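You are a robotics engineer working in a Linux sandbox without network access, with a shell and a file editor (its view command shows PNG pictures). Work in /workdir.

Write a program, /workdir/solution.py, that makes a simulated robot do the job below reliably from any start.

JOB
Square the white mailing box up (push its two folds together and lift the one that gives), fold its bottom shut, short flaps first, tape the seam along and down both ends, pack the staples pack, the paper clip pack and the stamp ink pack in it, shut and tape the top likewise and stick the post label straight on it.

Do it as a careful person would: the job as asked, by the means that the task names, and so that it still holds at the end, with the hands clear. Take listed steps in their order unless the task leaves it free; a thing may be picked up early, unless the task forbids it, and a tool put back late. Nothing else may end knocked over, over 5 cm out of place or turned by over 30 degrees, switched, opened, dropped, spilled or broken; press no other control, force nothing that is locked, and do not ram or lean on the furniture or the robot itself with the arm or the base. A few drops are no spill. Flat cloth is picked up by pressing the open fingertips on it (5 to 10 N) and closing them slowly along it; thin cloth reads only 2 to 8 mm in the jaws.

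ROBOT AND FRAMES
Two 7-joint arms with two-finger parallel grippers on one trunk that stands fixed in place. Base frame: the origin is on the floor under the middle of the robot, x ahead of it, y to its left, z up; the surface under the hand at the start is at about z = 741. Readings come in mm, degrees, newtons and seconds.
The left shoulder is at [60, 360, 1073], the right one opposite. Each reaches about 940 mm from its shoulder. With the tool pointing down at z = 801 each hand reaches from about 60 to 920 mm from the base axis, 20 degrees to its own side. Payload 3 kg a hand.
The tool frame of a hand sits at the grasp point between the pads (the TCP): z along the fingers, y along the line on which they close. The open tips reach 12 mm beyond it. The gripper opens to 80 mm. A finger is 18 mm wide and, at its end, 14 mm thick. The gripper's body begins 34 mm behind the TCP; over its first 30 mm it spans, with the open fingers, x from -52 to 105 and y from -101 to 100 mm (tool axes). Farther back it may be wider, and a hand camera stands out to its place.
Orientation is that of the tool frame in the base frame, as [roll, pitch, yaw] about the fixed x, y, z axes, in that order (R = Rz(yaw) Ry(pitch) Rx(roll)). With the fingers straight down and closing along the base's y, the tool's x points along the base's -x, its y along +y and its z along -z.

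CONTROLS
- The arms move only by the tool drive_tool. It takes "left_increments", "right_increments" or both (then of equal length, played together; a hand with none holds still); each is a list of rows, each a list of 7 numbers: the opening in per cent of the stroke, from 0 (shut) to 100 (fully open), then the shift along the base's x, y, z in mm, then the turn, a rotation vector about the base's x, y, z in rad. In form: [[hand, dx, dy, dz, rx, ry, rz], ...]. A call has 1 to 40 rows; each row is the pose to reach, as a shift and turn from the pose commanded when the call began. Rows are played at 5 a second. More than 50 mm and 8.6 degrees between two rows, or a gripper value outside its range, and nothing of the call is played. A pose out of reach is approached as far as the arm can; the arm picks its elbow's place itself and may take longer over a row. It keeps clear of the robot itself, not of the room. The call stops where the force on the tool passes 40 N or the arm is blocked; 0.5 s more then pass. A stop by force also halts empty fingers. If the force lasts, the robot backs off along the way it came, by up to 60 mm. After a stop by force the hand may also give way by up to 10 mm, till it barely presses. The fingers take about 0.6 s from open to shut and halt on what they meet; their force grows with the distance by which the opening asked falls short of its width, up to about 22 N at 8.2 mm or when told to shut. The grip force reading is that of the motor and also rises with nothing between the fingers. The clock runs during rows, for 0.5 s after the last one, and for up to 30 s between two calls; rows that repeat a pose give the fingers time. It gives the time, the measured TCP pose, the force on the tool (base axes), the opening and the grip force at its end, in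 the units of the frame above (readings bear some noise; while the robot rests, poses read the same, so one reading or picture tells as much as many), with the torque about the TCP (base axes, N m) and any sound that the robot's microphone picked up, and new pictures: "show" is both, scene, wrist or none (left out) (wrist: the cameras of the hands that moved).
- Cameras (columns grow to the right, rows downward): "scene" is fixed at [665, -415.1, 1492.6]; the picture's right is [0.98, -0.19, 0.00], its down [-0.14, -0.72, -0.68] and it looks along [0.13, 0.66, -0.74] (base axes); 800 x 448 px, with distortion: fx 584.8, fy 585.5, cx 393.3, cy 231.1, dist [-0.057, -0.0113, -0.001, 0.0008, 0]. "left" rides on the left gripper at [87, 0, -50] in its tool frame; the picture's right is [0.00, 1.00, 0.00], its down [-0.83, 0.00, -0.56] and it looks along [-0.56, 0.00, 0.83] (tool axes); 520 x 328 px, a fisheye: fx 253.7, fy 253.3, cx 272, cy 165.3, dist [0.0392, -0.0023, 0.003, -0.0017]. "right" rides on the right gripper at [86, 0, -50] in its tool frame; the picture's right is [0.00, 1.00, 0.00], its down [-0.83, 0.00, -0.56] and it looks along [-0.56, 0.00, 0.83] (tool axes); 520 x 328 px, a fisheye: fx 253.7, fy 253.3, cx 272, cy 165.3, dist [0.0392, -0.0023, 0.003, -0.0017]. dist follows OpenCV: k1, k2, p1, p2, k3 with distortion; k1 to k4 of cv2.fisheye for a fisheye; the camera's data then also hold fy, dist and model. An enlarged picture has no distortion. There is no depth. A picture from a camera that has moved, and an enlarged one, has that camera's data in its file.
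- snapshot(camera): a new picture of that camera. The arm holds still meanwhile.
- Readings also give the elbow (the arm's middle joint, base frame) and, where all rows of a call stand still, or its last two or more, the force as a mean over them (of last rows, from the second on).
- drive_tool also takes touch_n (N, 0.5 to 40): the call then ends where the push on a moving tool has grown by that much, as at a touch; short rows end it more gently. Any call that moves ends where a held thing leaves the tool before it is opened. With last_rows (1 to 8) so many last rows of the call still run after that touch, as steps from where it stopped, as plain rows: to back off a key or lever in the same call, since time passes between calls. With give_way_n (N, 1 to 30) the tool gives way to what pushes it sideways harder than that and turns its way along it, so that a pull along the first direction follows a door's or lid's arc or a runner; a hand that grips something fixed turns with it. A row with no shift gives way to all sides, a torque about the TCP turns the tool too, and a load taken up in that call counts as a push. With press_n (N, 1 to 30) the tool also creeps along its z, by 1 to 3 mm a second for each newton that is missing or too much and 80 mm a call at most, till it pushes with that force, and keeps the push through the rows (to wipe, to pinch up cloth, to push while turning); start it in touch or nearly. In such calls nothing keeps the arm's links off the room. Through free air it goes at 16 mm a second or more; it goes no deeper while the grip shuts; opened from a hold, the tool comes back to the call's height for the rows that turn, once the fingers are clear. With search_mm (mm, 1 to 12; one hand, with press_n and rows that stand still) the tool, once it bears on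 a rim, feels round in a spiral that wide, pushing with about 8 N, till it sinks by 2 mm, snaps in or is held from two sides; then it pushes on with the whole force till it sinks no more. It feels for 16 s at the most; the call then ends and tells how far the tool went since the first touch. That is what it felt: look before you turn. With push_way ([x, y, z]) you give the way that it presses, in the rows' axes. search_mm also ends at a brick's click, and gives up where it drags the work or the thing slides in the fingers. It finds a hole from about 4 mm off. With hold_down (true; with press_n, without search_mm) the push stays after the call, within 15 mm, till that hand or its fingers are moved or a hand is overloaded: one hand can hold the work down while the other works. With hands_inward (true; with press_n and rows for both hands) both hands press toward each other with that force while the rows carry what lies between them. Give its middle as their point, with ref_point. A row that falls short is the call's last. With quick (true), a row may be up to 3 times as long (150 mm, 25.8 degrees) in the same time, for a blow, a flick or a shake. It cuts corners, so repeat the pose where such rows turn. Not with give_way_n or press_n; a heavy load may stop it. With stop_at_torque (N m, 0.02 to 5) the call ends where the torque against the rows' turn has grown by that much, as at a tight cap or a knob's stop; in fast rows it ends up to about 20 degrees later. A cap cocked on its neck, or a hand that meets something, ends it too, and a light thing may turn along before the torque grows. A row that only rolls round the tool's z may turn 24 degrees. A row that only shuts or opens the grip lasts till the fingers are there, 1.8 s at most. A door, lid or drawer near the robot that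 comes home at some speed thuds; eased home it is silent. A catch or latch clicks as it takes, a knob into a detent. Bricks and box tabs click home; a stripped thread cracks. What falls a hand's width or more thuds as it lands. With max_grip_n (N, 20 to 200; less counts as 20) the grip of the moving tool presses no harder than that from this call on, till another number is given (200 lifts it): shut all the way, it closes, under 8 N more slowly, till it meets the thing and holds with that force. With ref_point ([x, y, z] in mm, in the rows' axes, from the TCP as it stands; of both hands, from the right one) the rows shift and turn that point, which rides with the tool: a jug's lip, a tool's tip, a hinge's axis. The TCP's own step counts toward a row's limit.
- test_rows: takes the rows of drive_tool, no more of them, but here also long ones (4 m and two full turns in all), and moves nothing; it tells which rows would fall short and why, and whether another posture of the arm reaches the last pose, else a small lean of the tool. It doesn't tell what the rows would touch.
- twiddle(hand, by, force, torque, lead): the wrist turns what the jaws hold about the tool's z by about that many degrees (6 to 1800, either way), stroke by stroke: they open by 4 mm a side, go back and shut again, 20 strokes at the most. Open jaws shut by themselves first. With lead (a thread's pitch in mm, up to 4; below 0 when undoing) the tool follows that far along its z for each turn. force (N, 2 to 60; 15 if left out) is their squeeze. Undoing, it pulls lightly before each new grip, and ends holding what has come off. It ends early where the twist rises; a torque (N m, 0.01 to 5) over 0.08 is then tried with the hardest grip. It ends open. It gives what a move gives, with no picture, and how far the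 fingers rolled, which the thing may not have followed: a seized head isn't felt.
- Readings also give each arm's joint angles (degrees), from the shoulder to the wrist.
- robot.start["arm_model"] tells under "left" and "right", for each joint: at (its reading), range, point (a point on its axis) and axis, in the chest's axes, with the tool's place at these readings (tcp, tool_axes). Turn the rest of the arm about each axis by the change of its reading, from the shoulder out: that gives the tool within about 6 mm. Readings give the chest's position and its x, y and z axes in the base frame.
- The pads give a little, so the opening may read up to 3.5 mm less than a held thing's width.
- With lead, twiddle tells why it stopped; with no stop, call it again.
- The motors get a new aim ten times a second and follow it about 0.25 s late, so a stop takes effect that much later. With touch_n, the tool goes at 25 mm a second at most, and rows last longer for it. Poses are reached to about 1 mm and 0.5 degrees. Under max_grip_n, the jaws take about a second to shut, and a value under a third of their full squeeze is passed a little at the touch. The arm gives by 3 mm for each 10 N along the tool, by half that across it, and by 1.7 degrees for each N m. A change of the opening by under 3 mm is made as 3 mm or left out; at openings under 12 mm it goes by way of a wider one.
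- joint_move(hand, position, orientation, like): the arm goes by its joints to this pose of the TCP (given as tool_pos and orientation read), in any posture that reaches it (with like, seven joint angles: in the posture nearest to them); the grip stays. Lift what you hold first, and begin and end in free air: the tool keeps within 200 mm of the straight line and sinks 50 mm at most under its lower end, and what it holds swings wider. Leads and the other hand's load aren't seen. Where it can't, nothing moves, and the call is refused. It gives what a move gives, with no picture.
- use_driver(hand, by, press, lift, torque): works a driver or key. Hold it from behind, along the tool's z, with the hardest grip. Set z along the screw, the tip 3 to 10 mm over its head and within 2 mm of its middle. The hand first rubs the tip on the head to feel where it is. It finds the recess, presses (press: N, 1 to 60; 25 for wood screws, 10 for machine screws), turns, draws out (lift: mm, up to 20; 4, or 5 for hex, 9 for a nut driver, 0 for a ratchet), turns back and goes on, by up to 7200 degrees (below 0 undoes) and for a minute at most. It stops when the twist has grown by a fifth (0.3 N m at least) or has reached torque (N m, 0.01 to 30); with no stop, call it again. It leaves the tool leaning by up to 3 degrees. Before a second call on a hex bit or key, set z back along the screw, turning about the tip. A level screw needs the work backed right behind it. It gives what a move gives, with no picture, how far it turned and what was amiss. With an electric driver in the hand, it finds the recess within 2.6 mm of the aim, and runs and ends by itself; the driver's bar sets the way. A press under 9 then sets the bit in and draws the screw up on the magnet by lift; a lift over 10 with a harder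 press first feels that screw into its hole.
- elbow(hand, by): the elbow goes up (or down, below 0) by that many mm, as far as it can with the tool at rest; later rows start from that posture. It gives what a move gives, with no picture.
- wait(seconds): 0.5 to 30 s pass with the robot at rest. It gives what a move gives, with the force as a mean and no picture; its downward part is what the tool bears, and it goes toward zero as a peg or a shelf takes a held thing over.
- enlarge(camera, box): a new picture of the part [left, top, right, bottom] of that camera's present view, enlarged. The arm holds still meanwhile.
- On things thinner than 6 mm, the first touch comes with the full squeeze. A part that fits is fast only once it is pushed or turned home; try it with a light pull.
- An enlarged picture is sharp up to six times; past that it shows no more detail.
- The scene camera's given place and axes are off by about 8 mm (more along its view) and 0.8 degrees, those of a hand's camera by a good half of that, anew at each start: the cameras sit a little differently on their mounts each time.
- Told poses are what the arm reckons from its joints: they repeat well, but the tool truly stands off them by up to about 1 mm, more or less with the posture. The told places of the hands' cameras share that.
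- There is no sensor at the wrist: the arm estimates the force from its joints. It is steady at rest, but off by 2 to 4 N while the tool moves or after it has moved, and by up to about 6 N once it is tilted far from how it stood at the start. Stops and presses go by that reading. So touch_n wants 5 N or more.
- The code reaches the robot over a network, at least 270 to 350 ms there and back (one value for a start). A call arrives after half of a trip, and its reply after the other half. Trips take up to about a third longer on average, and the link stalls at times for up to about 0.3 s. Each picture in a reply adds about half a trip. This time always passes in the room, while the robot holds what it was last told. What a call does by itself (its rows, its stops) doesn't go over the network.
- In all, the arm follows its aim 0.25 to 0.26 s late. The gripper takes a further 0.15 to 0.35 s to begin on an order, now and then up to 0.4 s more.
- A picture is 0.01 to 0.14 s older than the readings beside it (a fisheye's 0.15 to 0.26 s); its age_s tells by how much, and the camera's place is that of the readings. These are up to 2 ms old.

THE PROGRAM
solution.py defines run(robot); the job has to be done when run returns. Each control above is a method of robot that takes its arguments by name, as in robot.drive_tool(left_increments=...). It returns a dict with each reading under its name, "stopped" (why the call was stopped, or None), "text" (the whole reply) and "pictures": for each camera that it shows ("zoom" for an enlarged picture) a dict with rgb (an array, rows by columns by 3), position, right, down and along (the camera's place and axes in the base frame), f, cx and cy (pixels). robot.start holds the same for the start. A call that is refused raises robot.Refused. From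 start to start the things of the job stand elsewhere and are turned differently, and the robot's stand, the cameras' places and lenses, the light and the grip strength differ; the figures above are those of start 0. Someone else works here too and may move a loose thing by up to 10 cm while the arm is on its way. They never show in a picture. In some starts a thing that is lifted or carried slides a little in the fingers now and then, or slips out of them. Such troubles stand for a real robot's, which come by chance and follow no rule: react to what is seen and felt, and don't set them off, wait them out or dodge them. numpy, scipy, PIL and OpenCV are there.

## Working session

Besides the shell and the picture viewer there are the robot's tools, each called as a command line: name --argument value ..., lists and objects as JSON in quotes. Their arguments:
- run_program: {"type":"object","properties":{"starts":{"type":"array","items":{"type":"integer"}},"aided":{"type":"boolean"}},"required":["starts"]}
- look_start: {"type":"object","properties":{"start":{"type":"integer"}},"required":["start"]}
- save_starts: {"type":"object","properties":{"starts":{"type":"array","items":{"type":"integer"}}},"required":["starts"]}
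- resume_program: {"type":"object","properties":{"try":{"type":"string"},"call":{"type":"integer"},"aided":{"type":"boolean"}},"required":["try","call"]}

Start 0 reads:
clock: 0.0
left_tool_pos: [458.9, 430.8, 987.2]
left_orientation: [-180.0, 0.0, 179.9]
left_wrist_force: [0.0, 0.0, 0.0]
left_ft_torque: [0.0, 0.0, 0.0]
left_gripper_width: 80.0
left_finger_force: 0.0
left_joint angles: [-11.7, -17.8, 1.6, 151.4, 0.7, 46.4, -10.7]
left_elbow: [43.0, 353.9, 1398.8]
right_tool_pos: [484.9, 28.0, 1004.8]
right_orientation: [-180.0, 0.0, -180.0]
right_wrist_force: [0.0, 0.0, 0.0]
right_ft_torque: [0.0, 0.0, 0.0]
right_gripper_width: 80.0
right_finger_force: 0.1
right_joint angles: [37.9, 8.7, 4.6, 117.7, -0.9, 53.6, 43.1]
right_elbow: [158.2, -275.8, 1373.1]
chest position: [-0.1, -0.0, 1072.9]
chest axes: [[1.0, 0.0, 0.0], [0.0, 1.0, 0.0], [0.0, 0.0, 1.0]]
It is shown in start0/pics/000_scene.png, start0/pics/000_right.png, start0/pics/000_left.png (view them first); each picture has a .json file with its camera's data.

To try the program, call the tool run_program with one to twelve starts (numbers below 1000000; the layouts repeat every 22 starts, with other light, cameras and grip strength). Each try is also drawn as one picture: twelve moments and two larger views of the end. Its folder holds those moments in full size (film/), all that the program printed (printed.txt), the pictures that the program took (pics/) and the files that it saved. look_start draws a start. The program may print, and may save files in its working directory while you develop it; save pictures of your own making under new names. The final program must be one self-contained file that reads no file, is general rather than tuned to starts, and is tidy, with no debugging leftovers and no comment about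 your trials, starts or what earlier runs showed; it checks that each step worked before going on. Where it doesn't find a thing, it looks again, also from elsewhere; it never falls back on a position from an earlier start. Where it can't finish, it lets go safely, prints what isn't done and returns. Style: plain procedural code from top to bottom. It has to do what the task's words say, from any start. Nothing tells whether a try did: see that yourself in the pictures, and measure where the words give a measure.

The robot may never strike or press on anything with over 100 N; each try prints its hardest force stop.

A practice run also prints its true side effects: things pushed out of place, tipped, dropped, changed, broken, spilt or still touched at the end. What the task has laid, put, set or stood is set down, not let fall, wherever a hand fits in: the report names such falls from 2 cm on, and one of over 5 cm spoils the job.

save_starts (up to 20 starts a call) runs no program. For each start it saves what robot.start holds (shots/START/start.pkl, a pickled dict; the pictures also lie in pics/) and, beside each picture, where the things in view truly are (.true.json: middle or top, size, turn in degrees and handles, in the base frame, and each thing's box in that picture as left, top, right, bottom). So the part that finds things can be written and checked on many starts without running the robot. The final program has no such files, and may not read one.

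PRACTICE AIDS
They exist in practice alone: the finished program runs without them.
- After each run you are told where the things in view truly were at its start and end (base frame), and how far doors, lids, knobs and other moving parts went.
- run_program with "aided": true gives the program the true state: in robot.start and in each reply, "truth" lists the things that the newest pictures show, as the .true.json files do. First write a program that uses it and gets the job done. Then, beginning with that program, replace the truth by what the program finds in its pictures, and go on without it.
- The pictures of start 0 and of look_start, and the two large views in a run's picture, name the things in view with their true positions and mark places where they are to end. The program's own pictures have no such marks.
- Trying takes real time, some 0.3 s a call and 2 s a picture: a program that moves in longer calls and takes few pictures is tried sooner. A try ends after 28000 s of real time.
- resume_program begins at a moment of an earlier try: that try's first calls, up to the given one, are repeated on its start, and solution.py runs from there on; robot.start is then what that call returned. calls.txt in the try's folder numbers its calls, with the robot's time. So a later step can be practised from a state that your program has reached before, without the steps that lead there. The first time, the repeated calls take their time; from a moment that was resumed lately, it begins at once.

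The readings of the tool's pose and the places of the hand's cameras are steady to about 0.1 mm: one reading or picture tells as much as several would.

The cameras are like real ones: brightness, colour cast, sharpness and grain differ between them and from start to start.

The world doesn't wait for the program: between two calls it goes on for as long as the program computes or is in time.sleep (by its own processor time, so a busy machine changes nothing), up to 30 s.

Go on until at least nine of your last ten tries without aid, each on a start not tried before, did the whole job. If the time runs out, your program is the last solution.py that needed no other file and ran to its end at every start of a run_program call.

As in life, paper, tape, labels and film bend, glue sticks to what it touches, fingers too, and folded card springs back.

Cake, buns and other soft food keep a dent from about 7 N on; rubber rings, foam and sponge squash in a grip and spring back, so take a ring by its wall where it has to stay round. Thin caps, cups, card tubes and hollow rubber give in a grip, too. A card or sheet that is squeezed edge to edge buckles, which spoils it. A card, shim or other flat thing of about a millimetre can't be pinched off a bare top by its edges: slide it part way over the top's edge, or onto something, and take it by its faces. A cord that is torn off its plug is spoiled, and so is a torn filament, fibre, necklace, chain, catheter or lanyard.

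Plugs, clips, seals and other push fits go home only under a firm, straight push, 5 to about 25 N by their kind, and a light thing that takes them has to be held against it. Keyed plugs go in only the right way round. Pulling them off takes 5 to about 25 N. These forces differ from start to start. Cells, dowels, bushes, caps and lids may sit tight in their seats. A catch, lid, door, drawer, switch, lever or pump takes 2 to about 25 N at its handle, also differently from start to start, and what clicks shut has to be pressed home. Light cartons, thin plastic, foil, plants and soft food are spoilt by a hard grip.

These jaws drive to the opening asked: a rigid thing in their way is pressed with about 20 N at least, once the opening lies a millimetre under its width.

```bash
cd /workdir && ls -laR . | head -50 && cat start0/pics/*.json; nproc; free -g; python3 -c "import cv2,numpy,scipy;print(cv2.__version__,numpy.__version__,scipy.__version__)"
```

```text
.:
total 16
drwxr-xr-x  4 agent agent 4096 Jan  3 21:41 .
drwxr-xr-x 22 root  root  4096 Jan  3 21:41 ..
drwxr-xr-x  2 agent agent 4096 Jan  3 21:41 pics
drwxr-xr-x  3 agent agent 4096 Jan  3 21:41 start0

./pics:
total 8
drwxr-xr-x 2 agent agent 4096 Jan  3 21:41 .
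drwxr-xr-x 4 agent agent 4096 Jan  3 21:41 ..

./start0:
total 12
drwxr-xr-x 3 agent agent 4096 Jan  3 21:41 .
drwxr-xr-x 4 agent agent 4096 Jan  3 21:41 ..
drwxr-xr-x 2 agent agent 4096 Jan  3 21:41 pics

./start0/pics:
total 1008
drwxr-xr-x 2 agent agent   4096 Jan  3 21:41 .
drwxr-xr-x 3 agent agent   4096 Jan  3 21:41 ..
-rw-r--r-- 1 agent agent    271 Jan  1  1970 000_left.json
-rw-r--r-- 1 agent agent 244787 Jan  1  1970 000_left.png
-rw-r--r-- 1 agent agent    265 Jan  1  1970 000_right.json
-rw-r--r-- 1 agent agent 263571 Jan  1  1970 000_right.png
-rw-r--r-- 1 agent agent    275 Jan  1  1970 000_scene.json
-rw-r--r-- 1 agent agent 496358 Jan  1  1970 000_scene.png
{"position": [370.2, 431.3, 1037.3], "right": [0.0019, 1.0, -0.0004], "down": [0.8267, -0.0013, 0.5625], "along": [0.5625, -0.0014, -0.8267], "f": 253.7, "cx": 272.0, "cy": 165.3, "fy": 253.3, "dist": [0.0392, -0.0023, 0.003, -0.0017], "model": "fisheye", "age_s": 0.224}{"position": [398.5, 29.2, 1056.1], "right": [0.0013, 1.0, 0.0003], "down": [0.826, -0.0013, 0.5636], "along": [0.5636, -0.0004, -0.826], "f": 253.7, "cx": 272.0, "cy": 165.3, "fy": 253.3, "dist": [0.0392, -0.0023, 0.003, -0.0017], "model": "fisheye", "age_s": 0.2}{"position": [665.0, -415.1, 1492.6], "right": [0.9818, -0.1898, 0.0], "down": [-0.1396, -0.7224, -0.6772], "along": [0.1285, 0.6649, -0.7358], "f": 584.8, "cx": 393.3, "cy": 231.1, "fy": 585.5, "dist": [-0.057, -0.0113, -0.001, 0.0008, 0], "model": "radial", "age_s": 0.075}2
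               total        used        free      shared  buff/cache   available
Mem:               3           0           3           0           0           3
Swap:              0           0           0
4.12.0 2.3.5 1.16.1
```

View /workdir/start0/pics/000_scene.png

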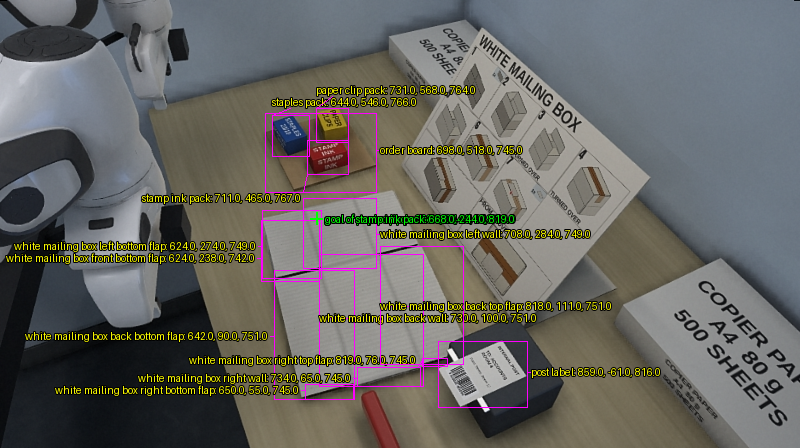

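View /workdir/start0/pics/000_right.png

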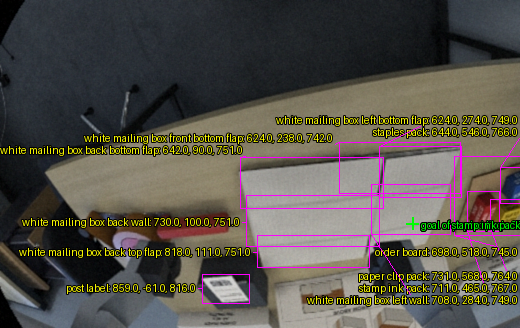

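View /workdir/start0/pics/000_left.png

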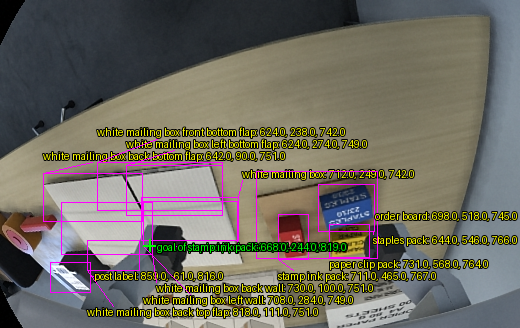

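save_starts --starts '[0,1,2,3,4,5,6,7,8,9,10,11,12,13,14,15,16,17,18,19]'

```text
shots/0: start.pkl, pics/000_scene.true.json, pics/000_right.true.json, pics/000_left.true.json
shots/1: start.pkl, pics/000_scene.true.json, pics/000_right.true.json, pics/000_left.true.json
shots/2: start.pkl, pics/000_scene.true.json, pics/000_right.true.json, pics/000_left.true.json
shots/3: start.pkl, pics/000_scene.true.json, pics/000_right.true.json, pics/000_left.true.json
shots/4: start.pkl, pics/000_scene.true.json, pics/000_right.true.json, pics/000_left.true.json
shots/5: start.pkl, pics/000_scene.true.json, pics/000_right.true.json, pics/000_left.true.json
shots/6: start.pkl, pics/000_scene.true.json, pics/000_right.true.json, pics/000_left.true.json
shots/7: start.pkl, pics/000_scene.true.json, pics/000_right.true.json, pics/000_left.true.json
shots/8: start.pkl, pics/000_scene.true.json, pics/000_right.true.json, pics/000_left.true.json
shots/9: start.pkl, pics/000_scene.true.json, pics/000_right.true.json, pics/000_left.true.json
shots/10: start.pkl, pics/000_scene.true.json, pics/000_right.true.json, pics/000_left.true.json
shots/11: start.pkl, pics/000_scene.true.json, pics/000_right.true.json, pics/000_left.true.json
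shots/12: start.pkl, pics/000_scene.true.json, pics/000_right.true.json, pics/000_left.true.json
shots/13: start.pkl, pics/000_scene.true.json, pics/000_right.true.json, pics/000_left.true.json
shots/14: start.pkl, pics/000_scene.true.json, pics/000_right.true.json, pics/000_left.true.json
shots/15: start.pkl, pics/000_scene.true.json, pics/000_right.true.json, pics/000_left.true.json
shots/16: start.pkl, pics/000_scene.true.json, pics/000_right.true.json, pics/000_left.true.json
shots/17: start.pkl, pics/000_scene.true.json, pics/000_right.true.json, pics/000_left.true.json
shots/18: start.pkl, pics/000_scene.true.json, pics/000_right.true.json, pics/000_left.true.json
shots/19: start.pkl, pics/000_scene.true.json, pics/000_right.true.json, pics/000_left.true.json
```

save_starts --starts '[20,21]'

```text
shots/20: start.pkl, pics/000_scene.true.json, pics/000_right.true.json, pics/000_left.true.json
shots/21: start.pkl, pics/000_scene.true.json, pics/000_right.true.json, pics/000_left.true.json
```

```bash
cd /workdir && ls shots/0 shots/0/pics; cat shots/0/pics/000_scene.true.json; echo; python3 -c "
import pickle
d=pickle.load(open('shots/0/start.pkl','rb'))
for k,v in d.items():
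    if k=='pictures':
        for c,p in v.items(): print(c,{a:(b if a!='rgb' else b.shape) for a,b in p.items()})
    else: print(k,':',v)
"
```

```text
shots/0:
pics
start.pkl

shots/0/pics:
000_left.json
000_left.png
000_left.true.json
000_right.json
000_right.png
000_right.true.json
000_scene.json
000_scene.png
000_scene.true.json
{"time_s": 0.0, "things": [{"name": "white mailing box", "centre": [712.0, 249.0, 742.0], "size": [220.0, 101.0, 4.0], "yaw": -83.0, "tilt": 0, "foot_top_z": [741.0, 744.0]}, {"name": "staples pack", "centre": [644.0, 546.0, 766.0], "size": [75.0, 45.0, 35.0], "yaw": -72.0, "tilt": 0, "foot_top_z": [749.0, 784.0], "box": [272, 115, 309, 156]}, {"name": "white mailing box inside", "top": [668.0, 244.0, 819.0], "size": [208.0, 138.0], "yaw": -83.0}, {"name": "paper clip pack", "centre": [731.0, 568.0, 764.0], "size": [65.0, 48.0, 30.0], "yaw": -82.0, "tilt": 0, "foot_top_z": [749.0, 779.0], "box": [316, 108, 348, 142]}, {"name": "stamp ink pack", "centre": [711.0, 465.0, 767.0], "size": [70.0, 36.0, 36.0], "yaw": 12.0, "tilt": 0, "foot_top_z": [749.0, 785.0], "box": [307, 140, 348, 174]}, {"name": "post label", "centre": [859.0, -61.0, 816.0], "size": [60.0, 100.0, 0.0], "yaw": -76.0, "tilt": 0, "foot_top_z": [815.0, 816.0], "box": [438, 341, 527, 407]}, {"name": "white mailing box back bottom flap", "centre": [642.0, 90.0, 751.0], "handles": [[617.0, 51.0, 751.0]], "moves": "turns", "axis": [0.12, -0.99, 0.0], "pivot": [680.0, 94.0, 751.0], "now": 0.0, "shut_open": [90.0, 0.0], "box": [274, 270, 354, 399]}, {"name": "white mailing box right bottom flap", "centre": [650.0, 55.0, 745.0], "handles": [[617.0, 75.0, 744.0]], "moves": "turns", "axis": [-0.12, 0.99, -0.03], "pivot": [688.0, 60.0, 745.0], "now": -0.0, "shut_open": [90.0, 0.0], "box":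 [305, 384, 353, 399]}, {"name": "white mailing box left bottom flap", "centre": [624.0, 274.0, 749.0], "handles": [[597.0, 246.0, 750.0]], "moves": "turns", "axis": [0.12, -0.99, 0.03], "pivot": [661.0, 278.0, 749.0], "now": 0.0, "shut_open": [90.0, 0.0], "box": [262, 210, 321, 278]}, {"name": "order board", "centre": [698.0, 518.0, 745.0], "size": [190.0, 170.0, 8.0], "yaw": -76.0, "tilt": 0, "foot_top_z": [741.0, 749.0], "box": [265, 113, 376, 192]}, {"name": "white mailing box front bottom flap", "centre": [624.0, 238.0, 742.0], "handles": [[590.0, 270.0, 742.0]], "moves": "turns", "axis": [-0.12, 0.99, 0.0], "pivot": [662.0, 243.0, 742.0], "now": 0.0, "shut_open": [90.0, 0.0], "box": [261, 220, 319, 281]}, {"name": "white mailing box back wall", "centre": [730.0, 100.0, 751.0], "moves": "turns", "axis": [-0.99, -0.12, 0.0], "pivot": [743.0, -9.0, 750.0], "now": 178.0, "shut_open": [90.0, 0.0], "box": [319, 254, 423, 386]}, {"name": "white mailing box right wall", "centre": [734.0, 65.0, 745.0], "moves": "turns", "axis": [-0.99, -0.12, 0.0], "pivot": [725.0, 140.0, 744.0], "now": 2.0, "shut_open": [90.0, 0.0], "box": [357, 367, 420, 386]}, {"name": "white mailing box left wall", "centre": [708.0, 284.0, 749.0], "moves": "turns", "axis": [-0.99, -0.12, 0.0], "pivot": [717.0, 209.0, 750.0], "now": 2.0, "shut_open": [90.0, 0.0], "box": [303, 198, 376, 268]}, {"name": "white mailing box right top flap", "centre": [819.0, 76.0, 745.0], "handles": [[848.0, 79.0, 745.0]], "moves": "turns", "axis": [0.12, -0.99, 0.03], "pivot": [781.0, 71.0, 745.0], "now": -0.0, "shut_open": [90.0, 0.0], "box": [422, 358, 447, 366]}, {"name": "white mailing box back top flap", "centre": [818.0, 111.0, 751.0], "handles": [[848.0, 114.0, 751.0]], "moves": "turns", "axis": [-0.12, 0.99, 0.0], "pivot":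 [780.0, 106.0, 751.0], "now": 0.0, "shut_open": [90.0, 0.0], "box": [380, 246, 463, 364]}]}
stopped : None
text : clock: 0.0
left_tool_pos: [458.9, 430.8, 987.2]
left_orientation: [-180.0, 0.0, 179.9]
left_wrist_force: [0.0, 0.0, 0.0]
left_ft_torque: [0.0, 0.0, 0.0]
left_gripper_width: 80.0
left_finger_force: 0.0
left_joint angles: [-11.7, -17.8, 1.6, 151.4, 0.7, 46.4, -10.7]
left_elbow: [43.0, 353.9, 1398.8]
right_tool_pos: [484.9, 28.0, 1004.8]
right_orientation: [-180.0, 0.0, -180.0]
right_wrist_force: [0.0, 0.0, 0.0]
right_ft_torque: [0.0, 0.0, 0.0]
right_gripper_width: 80.0
right_finger_force: 0.1
right_joint angles: [37.9, 8.7, 4.6, 117.7, -0.9, 53.6, 43.1]
right_elbow: [158.2, -275.8, 1373.1]
chest position: [-0.1, -0.0, 1072.9]
chest axes: [[1.0, 0.0, 0.0], [0.0, 1.0, 0.0], [0.0, 0.0, 1.0]]
clock : 0.0
left_tool_pos : [458.9, 430.8, 987.2]
left_orientation : [-180.0, 0.0, 179.9]
left_wrist_force : [0.0, 0.0, 0.0]
left_ft_torque : [0.0, 0.0, 0.0]
left_gripper_width : 80.0
left_finger_force : 0.0
left_joint angles : [-11.7, -17.8, 1.6, 151.4, 0.7, 46.4, -10.7]
left_elbow : [43.0, 353.9, 1398.8]
right_tool_pos : [484.9, 28.0, 1004.8]
right_orientation : [-180.0, 0.0, -180.0]
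right_wrist_force : [0.0, 0.0, 0.0]
right_ft_torque : [0.0, 0.0, 0.0]
right_gripper_width : 80.0
right_finger_force : 0.1
right_joint angles : [37.9, 8.7, 4.6, 117.7, -0.9, 53.6, 43.1]
right_elbow : [158.2, -275.8, 1373.1]
chest position : [-0.1, -0.0, 1072.9]
chest axes : [[1.0, 0.0, 0.0], [0.0, 1.0, 0.0], [0.0, 0.0, 1.0]]
scene {'position': array([ 665. , -415.1, 1492.6]), 'right': array([ 0.9818, -0.1898,  0.    ]), 'down': array([-0.1396, -0.7224, -0.6772]), 'along': array([ 0.1285,  0.6649, -0.7358]), 'f': 584.8, 'cx': 393.3, 'cy': 231.1, 'fy': 585.5, 'dist': array([-0.057 , -0.0113, -0.001 ,  0.0008,  0.    ]), 'model': 'radial', 'age_s': 0.075, 'rgb': (448, 800, 3)}
right {'position': array([ 398.5,   29.2, 1056.1]), 'right': array([1.3e-03, 1.0e+00, 3.0e-04]), 'down': array([ 0.826 , -0.0013,  0.5636]), 'along': array([ 5.636e-01, -4.000e-04, -8.260e-01]), 'f': 253.7, 'cx': 272.0, 'cy': 165.3, 'fy': 253.3, 'dist': array([ 0.0392, -0.0023,  0.003 , -0.0017]), 'model': 'fisheye', 'age_s': 0.2, 'rgb': (328, 520, 3)}
left {'position': array([ 370.2,  431.3, 1037.3]), 'right': array([ 1.9e-03,  1.0e+00, -4.0e-04]), 'down': array([ 0.8267, -0.0013,  0.5625]), 'along': array([ 0.5625, -0.0014, -0.8267]), 'f': 253.7, 'cx': 272.0, 'cy': 165.3, 'fy': 253.3, 'dist': array([ 0.0392, -0.0023,  0.003 , -0.0017]), 'model': 'fisheye', 'age_s': 0.224, 'rgb': (328, 520, 3)}
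arm_model : {'left': {'at': [-11.67, -17.78, 1.62, 151.35, 0.69, 46.44, -10.67], 'range': [[-164.0, 164.0], [-99.0, 99.0], [-164.0, 164.0], [6.0, 174.0], [-164.0, 164.0], [-33.0, 179.0], [-209.0, 119.0]], 'point': [[60.0, 360.0, 0.0], [60.0, 360.0, 0.0], [-34.5, 340.5, 300.9], [42.9, 354.1, 326.1], [372.4, 414.8, 121.1], [372.4, 414.8, 121.1], [458.9, 430.9, 14.1]], 'axis': [[0.0, 0.0, -1.0], [-0.2023, 0.9793, 0.0], [0.299, 0.0618, -0.9523], [-0.1759, 0.9844, 0.0086], [-0.712, -0.1333, 0.6894], [-0.1841, 0.9829, -0.0001], [0.0003, 0.0002, 1.0]], 'slides': [False, False, False, False, False, False, False], 'tcp': [458.8, 430.9, -85.9], 'tool_axes': [[-1.0, 0.0011, 0.0003], [0.0011, 1.0, -0.0002], [-0.0003, -0.0002, -1.0]]}, 'right': {'at': [37.91, 8.67, 4.65, 117.73, -0.89, 53.58, 43.06], 'range': [[-164.0, 164.0], [-99.0, 99.0], [-164.0, 164.0], [6.0, 174.0], [-164.0, 164.0], [-33.0, 179.0], [-209.0, 119.0]], 'point': [[60.0, -360.0, 0.0], [60.0, -360.0, 0.0], [97.6, -330.7, 312.4], [157.6, -275.5, 300.0], [420.3, -32.1, 138.7], [420.3, -32.1, 138.7], [484.7, 28.0, 31.8]], 'axis': [[0.0, 0.0, 1.0], [-0.6144, 0.789, 0.0], [0.119, 0.0927, 0.9886], [-0.6756, 0.7372, 0.0122], [0.5887, 0.5493, -0.593], [-0.6824, 0.731, -0.0004], [0.0009, 0.0003, -1.0]], 'slides': [False, False, False, False, False, False, False], 'tcp': [484.8, 28.0, -68.2], 'tool_axes': [[-1.0, 0.0005, -0.0009], [0.0005, 1.0, 0.0003], [0.0009, 0.0003, -1.0]]}}
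```

```bash
cd /workdir && mkdir -p v && python3 -c "
import cv2,numpy as np
ims=[cv2.imread(f'shots/{i}/pics/000_scene.png') for i in range(22)]
for i,m in enumerate(ims): cv2.putText(m,str(i),(10,40),0,1.2,(0,255,255),2)
ims+= [ims[0]*0]*2
for k in range(4):
    s=ims[k*6:k*6+6]
    cv2.imwrite(f'v/all{k}.png',np.vstack([np.hstack(s[j*2:j*2+2]) for j in range(3)]))
"
```

```text
(no output)
```

View /workdir/v/all0.png

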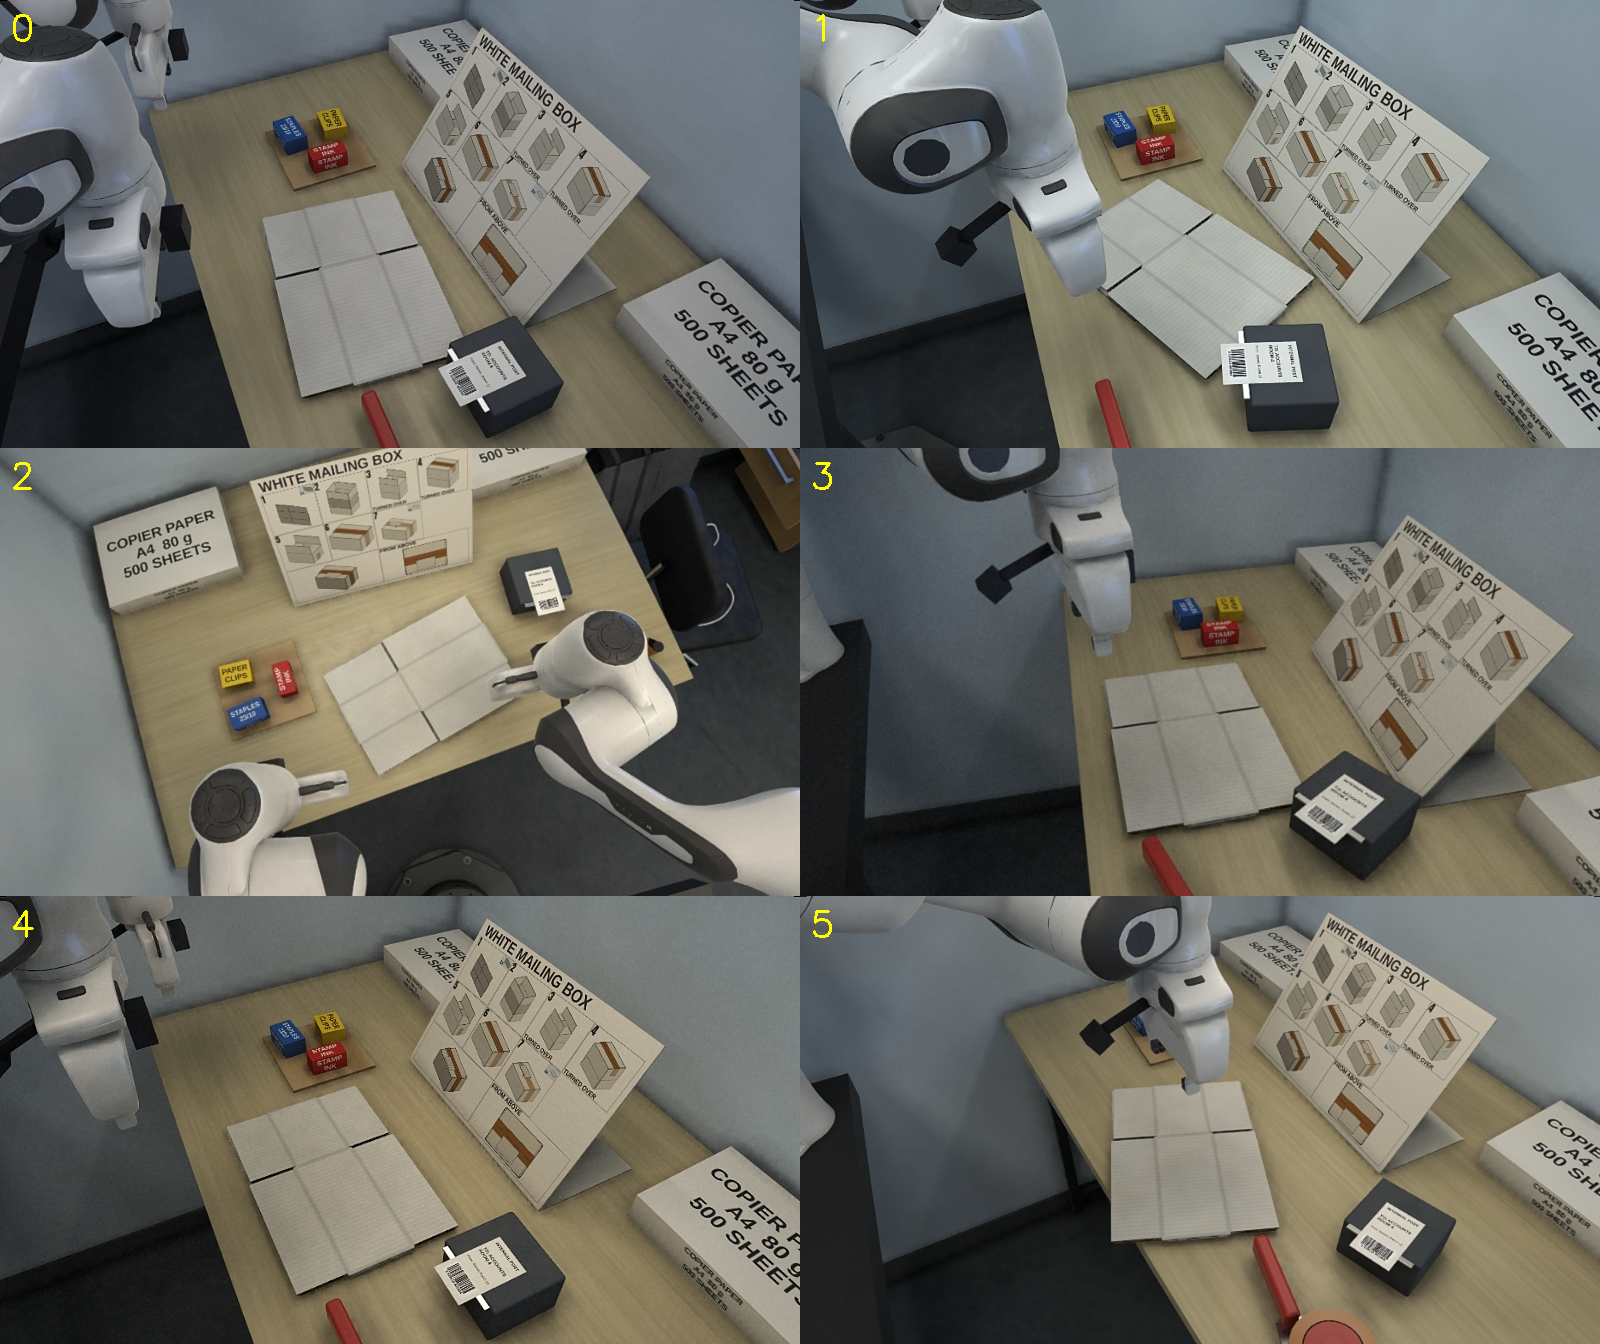

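View /workdir/v/all1.png

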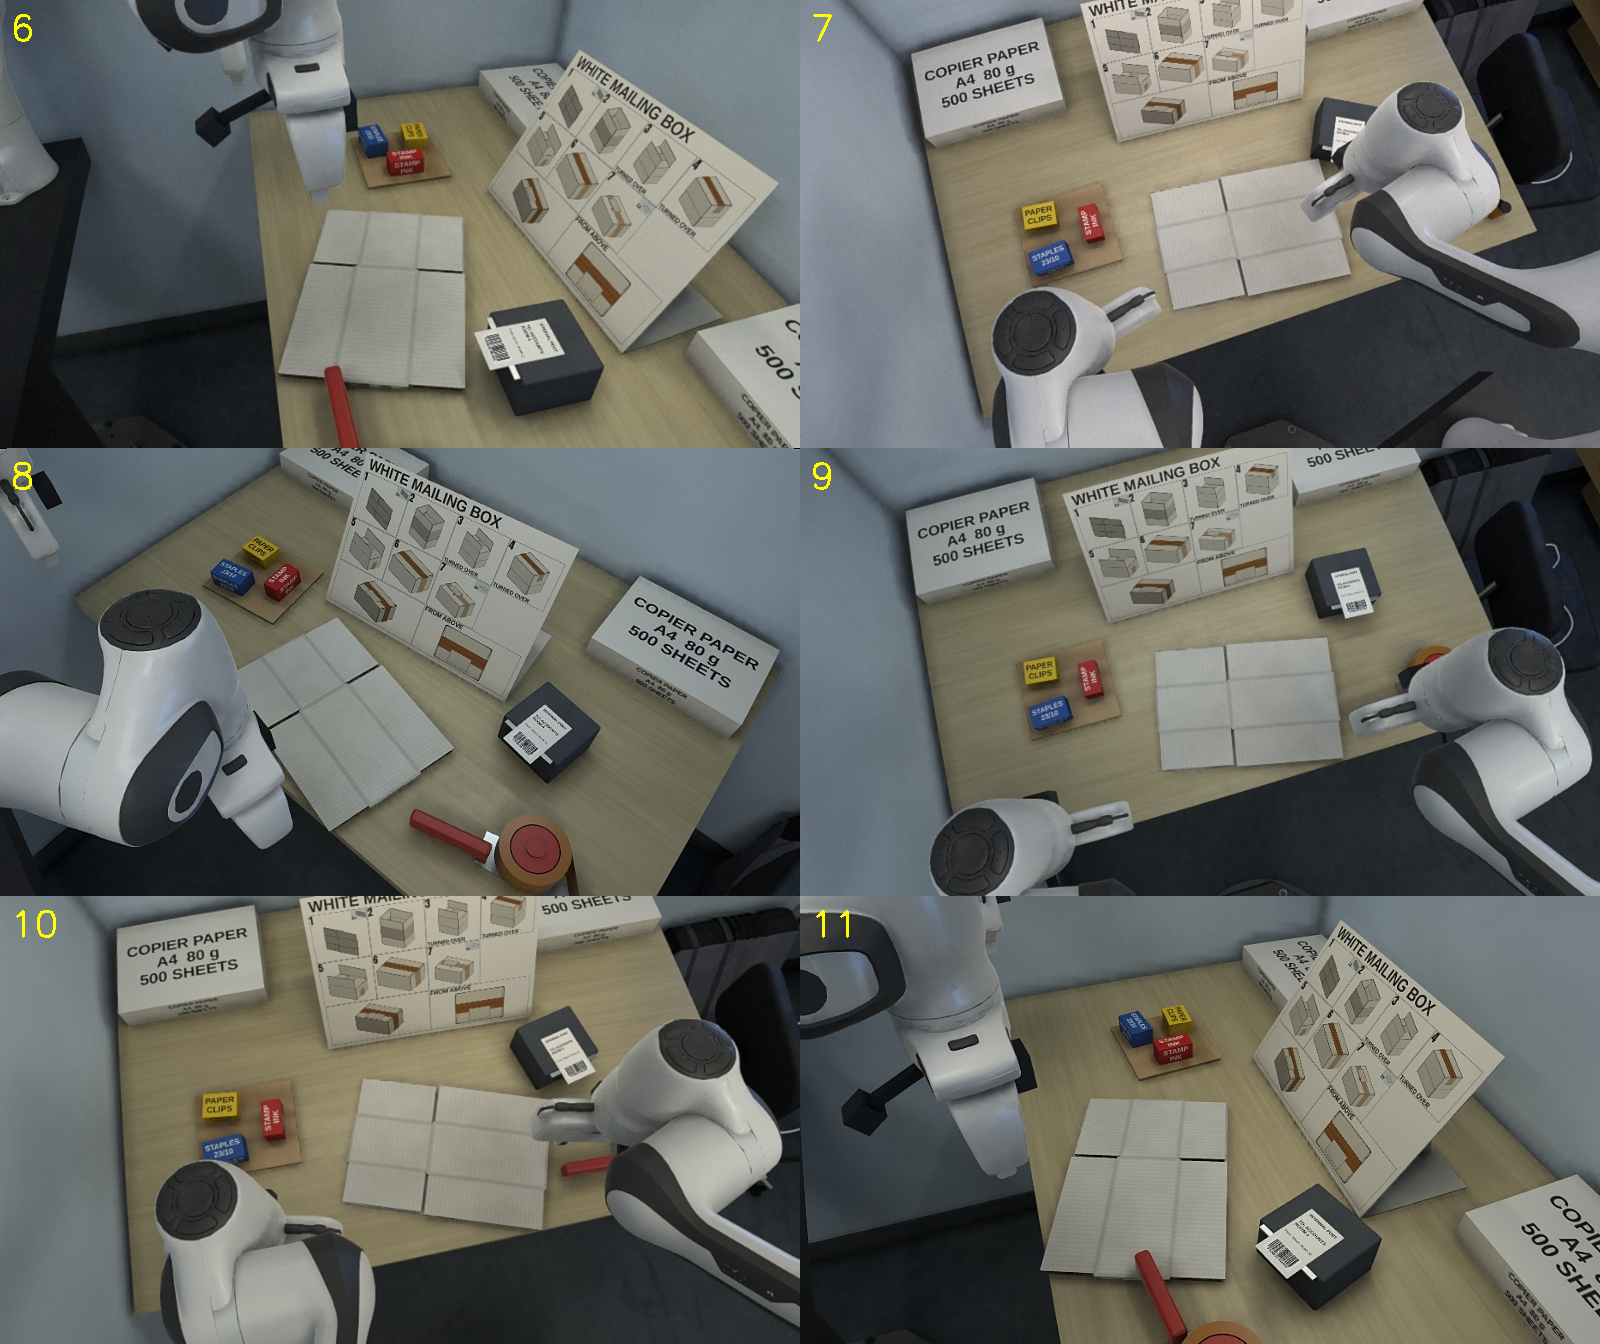

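```bash
cd /workdir && python3 -c "
import json,glob,pickle
names=set()
for i in range(22):
    T={}
    for c in ['scene','left','right']:
        for t in json.load(open(f'shots/{i}/pics/000_{c}.true.json'))['things']: T[t['name']]=t
    names|=set(T)
    d=pickle.load(open(f'shots/{i}/start.pkl','rb'))
    s=f'{i} cam {d[\"pictures\"][\"scene\"][\"position\"].round().astype(int).tolist()} ch {d[\"chest position\"][2]} '
    for n in T:
        if 'flap' in n or 'wall' in n or 'inside' in n or 'pack' in n: continue
        s+=f'| {n[:9]} {[int(x) for x in T[n][\"centre\"]]} {T[n].get(\"yaw\")} '
        if 'mailing' in n: s+=str(T[n]['size'])
    print(s)
print(names)
"
```

```text
0 cam [665, -415, 1493] ch 1072.9 | white mai [712, 249, 742] -83.0 [220.0, 101.0, 4.0]| post labe [859, -61, 816] -76.0 | order boa [698, 518, 745] -76.0 
1 cam [423, -780, 1463] ch 1073.0 | white mai [711, -156, 747] -77.0 [220.0, 101.0, 4.0]| post labe [700, -484, 820] -121.0 | red tape  [507, -531, 774] -101.0 | label fee [728, -500, 782] -121.0 
2 cam [524, 116, 1778] ch 1073.0 | white mai [684, 70, 733] -72.0 [220.0, 101.0, 4.0]| post labe [836, -293, 806] -89.0 | red tape  [707, -365, 760] -85.0 | label fee [869, -292, 768] -89.0 | order boa [767, 343, 735] -82.0 
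3 cam [401, -838, 1351] ch 1072.9 | post labe [753, -463, 821] -72.0 | red tape  [560, -536, 775] -86.0 | label fee [785, -453, 784] -72.0 
4 cam [528, -658, 1467] ch 1073.0 | white mai [742, 20, 740] -90.0 [220.0, 101.0, 4.0]| post labe [826, -346, 814] -90.0 | order boa [844, 259, 742] -90.0 
5 cam [366, -689, 1470] ch 1073.0 | post labe [825, -387, 823] -71.0 
6 cam [529, -730, 1372] ch 1073.0 | post labe [811, -361, 807] -94.0 | red tape  [589, -454, 761] -92.0 
7 cam [529, 11, 1769] ch 1073.1 | post labe [707, -487, 825] -133.0 | label fee [732, -510, 787] -133.0 | red tape  [518, -576, 779] -110.0 | order boa [862, 89, 754] -105.0 
8 cam [445, -371, 1633] ch 1073.1 | post labe [924, -170, 809] -89.0 
9 cam [532, 86, 1781] ch 1072.9 | white mai [712, 3, 740] -101.0 [220.0, 101.0, 4.0]| post labe [850, -333, 814] -92.0 | red tape  [636, -424, 768] -84.0 | label fee [883, -334, 776] -92.0 | order boa [825, 281, 743] -89.0 
10 cam [379, 282, 1751] ch 1073.0 | post labe [840, -35, 810] -63.0 | red tape  [674, -170, 764] -80.0 | label fee [869, -20, 773] -63.0 | order boa [706, 570, 739] -78.0 
11 cam [458, -779, 1433] ch 1072.9 | post labe [783, -465, 813] -83.0 | red tape  [613, -510, 767] -94.0 | order boa [872, 103, 742] -96.0 
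12 cam [194, -936, 1495] ch 1072.8 | white mai [730, 11, 750] -87.0 [220.0, 101.0, 4.0]| post labe [856, -315, 823] -91.0 | order boa [815, 285, 752] -87.0 | red tape  [665, -378, 777] -70.0 
13 cam [367, -802, 1434] ch 1073.1 | white mai [724, -136, 733] -86.0 [220.0, 101.0, 4.0]| post labe [765, -531, 806] -99.0 | red tape  [604, -532, 760] -111.0 
14 cam [557, -654, 1519] ch 1073.0 | post labe [825, -370, 809] -68.0 | red tape  [625, -457, 763] -85.0 
15 cam [540, -152, 1766] ch 1072.9 | white mai [701, -101, 748] -70.0 [220.0, 101.0, 4.0]| post labe [748, -431, 822] -119.0 | red tape  [569, -534, 776] -104.0 | label fee [777, -448, 784] -119.0 | order boa [834, 134, 751] -100.0 
16 cam [822, -543, 1396] ch 1072.9 | post labe [904, -104, 805] -93.0 | red tape  [721, -215, 759] -75.0 
17 cam [369, -756, 1431] ch 1072.9 | white mai [729, -132, 745] -100.0 [220.0, 101.0, 4.0]| post labe [760, -489, 818] -105.0 | order boa [849, 157, 746] -91.0 
18 cam [364, -84, 1746] ch 1073.0 | post labe [763, -500, 825] -121.0 | red tape  [570, -497, 779] -92.0 | label fee [791, -517, 787] -121.0 
19 cam [394, 322, 1614] ch 1073.0 | white mai [717, -62, 741] -83.0 [220.0, 101.0, 4.0]| post labe [795, -413, 815] -121.0 | red tape  [602, -484, 768] -97.0 | label fee [823, -430, 777] -121.0 | order boa [821, 175, 743] -94.0 
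20 cam [413, -164, 1722] ch 1073.0 | white mai [715, -51, 741] -95.0 [220.0, 101.0, 4.0]| post labe [767, -404, 815] -71.0 | order boa [837, 164, 744] -99.0 | red tape  [620, -454, 769] -95.0 | label fee [798, -394, 777] -71.0 
21 cam [414, -664, 1466] ch 1073.0 | white mai [702, -38, 743] -76.0 [220.0, 101.0, 4.0]| post labe [832, -365, 816] -70.0 | order boa [834, 243, 745] -85.0 | red tape  [681, -433, 770] -87.0 
{'white mailing box left bottom flap', 'white mailing box back wall', 'white mailing box right wall', 'white mailing box right bottom flap', 'white mailing box back top flap', 'white mailing box right top flap', 'white mailing box left wall', 'white mailing box front bottom flap', 'white mailing box back bottom flap', 'white mailing box front top flap', 'order board', 'label feeder', 'white mailing box', 'white mailing box inside', 'red tape gun', 'staples pack', 'paper clip pack', 'stamp ink pack', 'post label', 'white mailing box left top flap'}
```

```bash
cd /workdir && cat > solution.py <<'E'
import numpy as np, json
def run(robot):
    print(json.dumps(robot.start.get('truth')))
    for b in ([320,0,590,260],[395,340,600,448],[480,220,620,345],[220,160,470,390]):
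        r=robot.enlarge(camera='scene',box=b)
        print(r['text'], r['pictures']['zoom']['rgb'].shape)
E
```

```text
(no output)
```

run_program --starts '[8]' --aided true

```text
start 8: the program ran to its end; ended at 2 s after 4 calls; force stops 0; side effects: none; picture: runs/003_start8/film.png
truly, at the start (base frame, mm): staples pack middle [727.0, 486.0, 759.0], turned -68.0 degrees; white mailing box inside top [668.0, 180.0, 812.0], turned -93.0 degrees; paper clip pack middle [812.0, 514.0, 757.0], turned -78.0 degrees; stamp ink pack middle [799.0, 410.0, 760.0], turned 16.0 degrees; post label middle [924.0, -170.0, 809.0], turned -89.0 degrees; white mailing box right bottom flap middle [619.0, -3.0, 738.0], turned to -0.0 degrees (shut 90.0, open 0.0); white mailing box back bottom flap middle [617.0, 32.0, 745.0], turned to 0.0 degrees (shut 90.0, open 0.0); white mailing box right wall middle [704.0, -7.0, 738.0], turned to 2.0 degrees (shut 90.0, open 0.0); white mailing box back wall middle [705.0, 28.0, 745.0], turned to 178.0 degrees (shut 90.0, open 0.0); white mailing box front bottom flap middle [624.0, 182.0, 736.0], turned to 0.0 degrees (shut 90.0, open 0.0); white mailing box left bottom flap middle [630.0, 217.0, 742.0], turned to 0.0 degrees (shut 90.0, open 0.0); white mailing box right top flap middle [789.0, -11.0, 738.0], turned to -0.0 degrees (shut 90.0, open 0.0); white mailing box back top flap middle [794.0, 24.0, 745.0], turned to 0.0 degrees (shut 90.0, open 0.0)
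truly, at the end (base frame, mm): staples pack middle [727.0, 486.0, 759.0], turned -68.0 degrees; white mailing box inside top [668.0, 180.0, 812.0], turned -93.0 degrees; paper clip pack middle [812.0, 514.0, 757.0], turned -78.0 degrees; stamp ink pack middle [799.0, 410.0, 760.0], turned 16.0 degrees; post label middle [924.0, -170.0, 809.0], turned -89.0 degrees; white mailing box right bottom flap middle [619.0, -3.0, 738.0], turned to -0.0 degrees (shut 90.0, open 0.0); white mailing box back bottom flap middle [617.0, 32.0, 745.0], turned to 0.0 degrees (shut 90.0, open 0.0); white mailing box right wall middle [704.0, -7.0, 738.0], turned to 2.0 degrees (shut 90.0, open 0.0); white mailing box back wall middle [705.0, 28.0, 745.0], turned to 178.0 degrees (shut 90.0, open 0.0); white mailing box front bottom flap middle [624.0, 182.0, 736.0], turned to 0.0 degrees (shut 90.0, open 0.0); white mailing box left bottom flap middle [630.0, 217.0, 742.0], turned to 0.0 degrees (shut 90.0, open 0.0); white mailing box right top flap middle [789.0, -11.0, 738.0], turned to -0.0 degrees (shut 90.0, open 0.0); white mailing box back top flap middle [794.0, 24.0, 745.0], turned to 0.0 degrees (shut 90.0, open 0.0)
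truly, parts that move: white mailing box right bottom flap turns from 90 (shut) to 0 (open) degrees: -0 at the start, -0 to -0 on the way, -0 at the end; white mailing box back bottom flap turns from 90 (shut) to 0 (open) degrees: 0 at the start, 0 to 0 on the way, 0 at the end; white mailing box right wall turns from 90 (shut) to 0 (open) degrees: 2 at the start, 2 to 2 on the way, 2 at the end; white mailing box back wall turns from 90 (shut) to 0 (open) degrees: 178 at the start, 178 to 178 on the way, 178 at the end; white mailing box front bottom flap turns from 90 (shut) to 0 (open) degrees: 0 at the start, 0 to 0 on the way, 0 at the end; white mailing box left bottom flap turns from 90 (shut) to 0 (open) degrees: 0 at the start, 0 to 0 on the way, 0 at the end; white mailing box right top flap turns from 90 (shut) to 0 (open) degrees: -0 at the start, -0 to -0 on the way, -0 at the end; white mailing box back top flap turns from 90 (shut) to 0 (open) degrees: 0 at the start, 0 to 0 on the way, 0 at the end
top": [668.0, 180.0, 812.0], "size": [208.0, 138.0], "yaw": -93.0}, {"name": "paper clip pack", "centre": [812.0, 514.0, 757.0], "size": [65.0, 48.0, 30.0], "yaw": -78.0, "tilt": 0, "foot_top_z": [742.0, 772.0]}, {"name": "stamp ink pack", "centre": [799.0, 410.0, 760.0], "size": [70.0, 36.0, 36.0], "yaw": 16.0, "tilt": 0, "foot_top_z": [742.0, 778.0]}, {"name": "post label", "centre": [924.0, -170.0, 809.0], "size": [60.0, 100.0, 0.0], "yaw": -89.0, "tilt": 0, "foot_top_z": [808.0, 810.0]}, {"name": "white mailing box right bottom flap", "centre": [619.0, -3.0, 738.0], "handles": [[590.0, 23.0, 737.0]], "moves": "turns", "axis": [0.05, 1.0, -0.03], "pivot": [657.0, -5.0, 738.0], "now": -0.0, "shut_open": [90.0, 0.0]}, {"name": "white mailing box back bottom flap",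 "centre": [617.0, 32.0, 745.0], "handles": [[585.0, -2.0, 745.0]], "moves": "turns", "axis": [-0.05, -1.0, 0.0], "pivot": [655.0, 31.0, 745.0], "now": 0.0, "shut_open": [90.0, 0.0]}, {"name": "white mailing box right wall", "centre": [704.0, -7.0, 738.0], "moves": "turns", "axis": [-1.0, 0.05, 0.0], "pivot": [707.0, 68.0, 737.0], "now": 2.0, "shut_open": [90.0, 0.0]}, {"name": "white mailing box back wall", "centre": [705.0, 28.0, 745.0], "moves": "turns", "axis": [-1.0, 0.05, 0.0], "pivot": [700.0, -82.0, 743.0], "now": 178.0, "shut_open": [90.0, 0.0]}, {"name": "white mailing box front bottom flap", "centre": [624.0, 182.0, 736.0], "handles": [[596.0, 219.0, 736.0]], "moves": "turns", "axis": [0.05, 1.0, 0.0], "pivot": [662.0, 180.0, 736.0], "now": 0.0, "shut_open": [90.0, 0.0]}, {"name": "white mailing box left bottom flap", "centre": [630.0, 217.0, 742.0], "handles": [[599.0, 194.0, 743.0]], "moves": "turns", "axis": [-0.05, -1.0, 0.03], "pivot": [668.0, 215.0, 742.0], "now": 0.0, "shut_open": [90.0, 0.0]}, {"name": "white mailing box right top flap", "centre": [789.0, -11.0, 738.0], "handles": [[818.0, -13.0, 738.0]], "moves": "turns", "axis": [-0.05, -1.0, 0.03], "pivot": [750.0, -9.0, 738.0], "now": -0.0, "shut_open": [90.0, 0.0]}, {"name": "white mailing box back top flap", "centre": [794.0, 24.0, 745.0], "handles": [[824.0, 22.0, 745.0]], "moves": "turns", "axis": [0.05, 1.0, 0.0], "pivot": [756.0, 26.0, 745.0], "now": 0.0, "shut_open": [90.0, 0.0]}]
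1.70 times; it has an f, cx and cy of its own (448, 800, 3)
3.84 times; it has an f, cx and cy of its own (448, 800, 3)
3.55 times; it has an f, cx and cy of its own (448, 800, 3)
1.93 times; it has an f, cx and cy of its own (448, 800, 3)
```

```bash
cd /workdir && ls -R runs | head -40; cat runs/003_start8/calls.txt; python3 -c "
import cv2,numpy as np,glob
f=sorted(glob.glob('runs/003_start8/pics/*zoom*.png'))
s=[cv2.imread(x) for x in f]
cv2.imwrite('v/a.png',np.vstack([np.hstack(s[:2]),np.hstack(s[2:])]))
"
```

```text
runs:
003_start8

runs/003_start8:
calls.txt
film
film.png
pics
printed.txt
solution.py

runs/003_start8/film:
00_0s.png
01_0s.png
02_0s.png
03_0s.png
04_0s.png
05_0s.png
06_2s.png
07_2s.png
08_2s.png
09_2s.png
10_2s.png
11_2s.png

runs/003_start8/pics:
000_left.json
000_left.png
000_right.json
000_right.png
000_scene.json
000_scene.png
001_zoom.json
001_zoom.png
002_zoom.json
002_zoom.png
003_zoom.json
003_zoom.png
004_zoom.json
004_zoom.png
1 0.2 s enlarge
2 0.8 s enlarge
3 1.3 s enlarge
4 1.9 s enlarge
```

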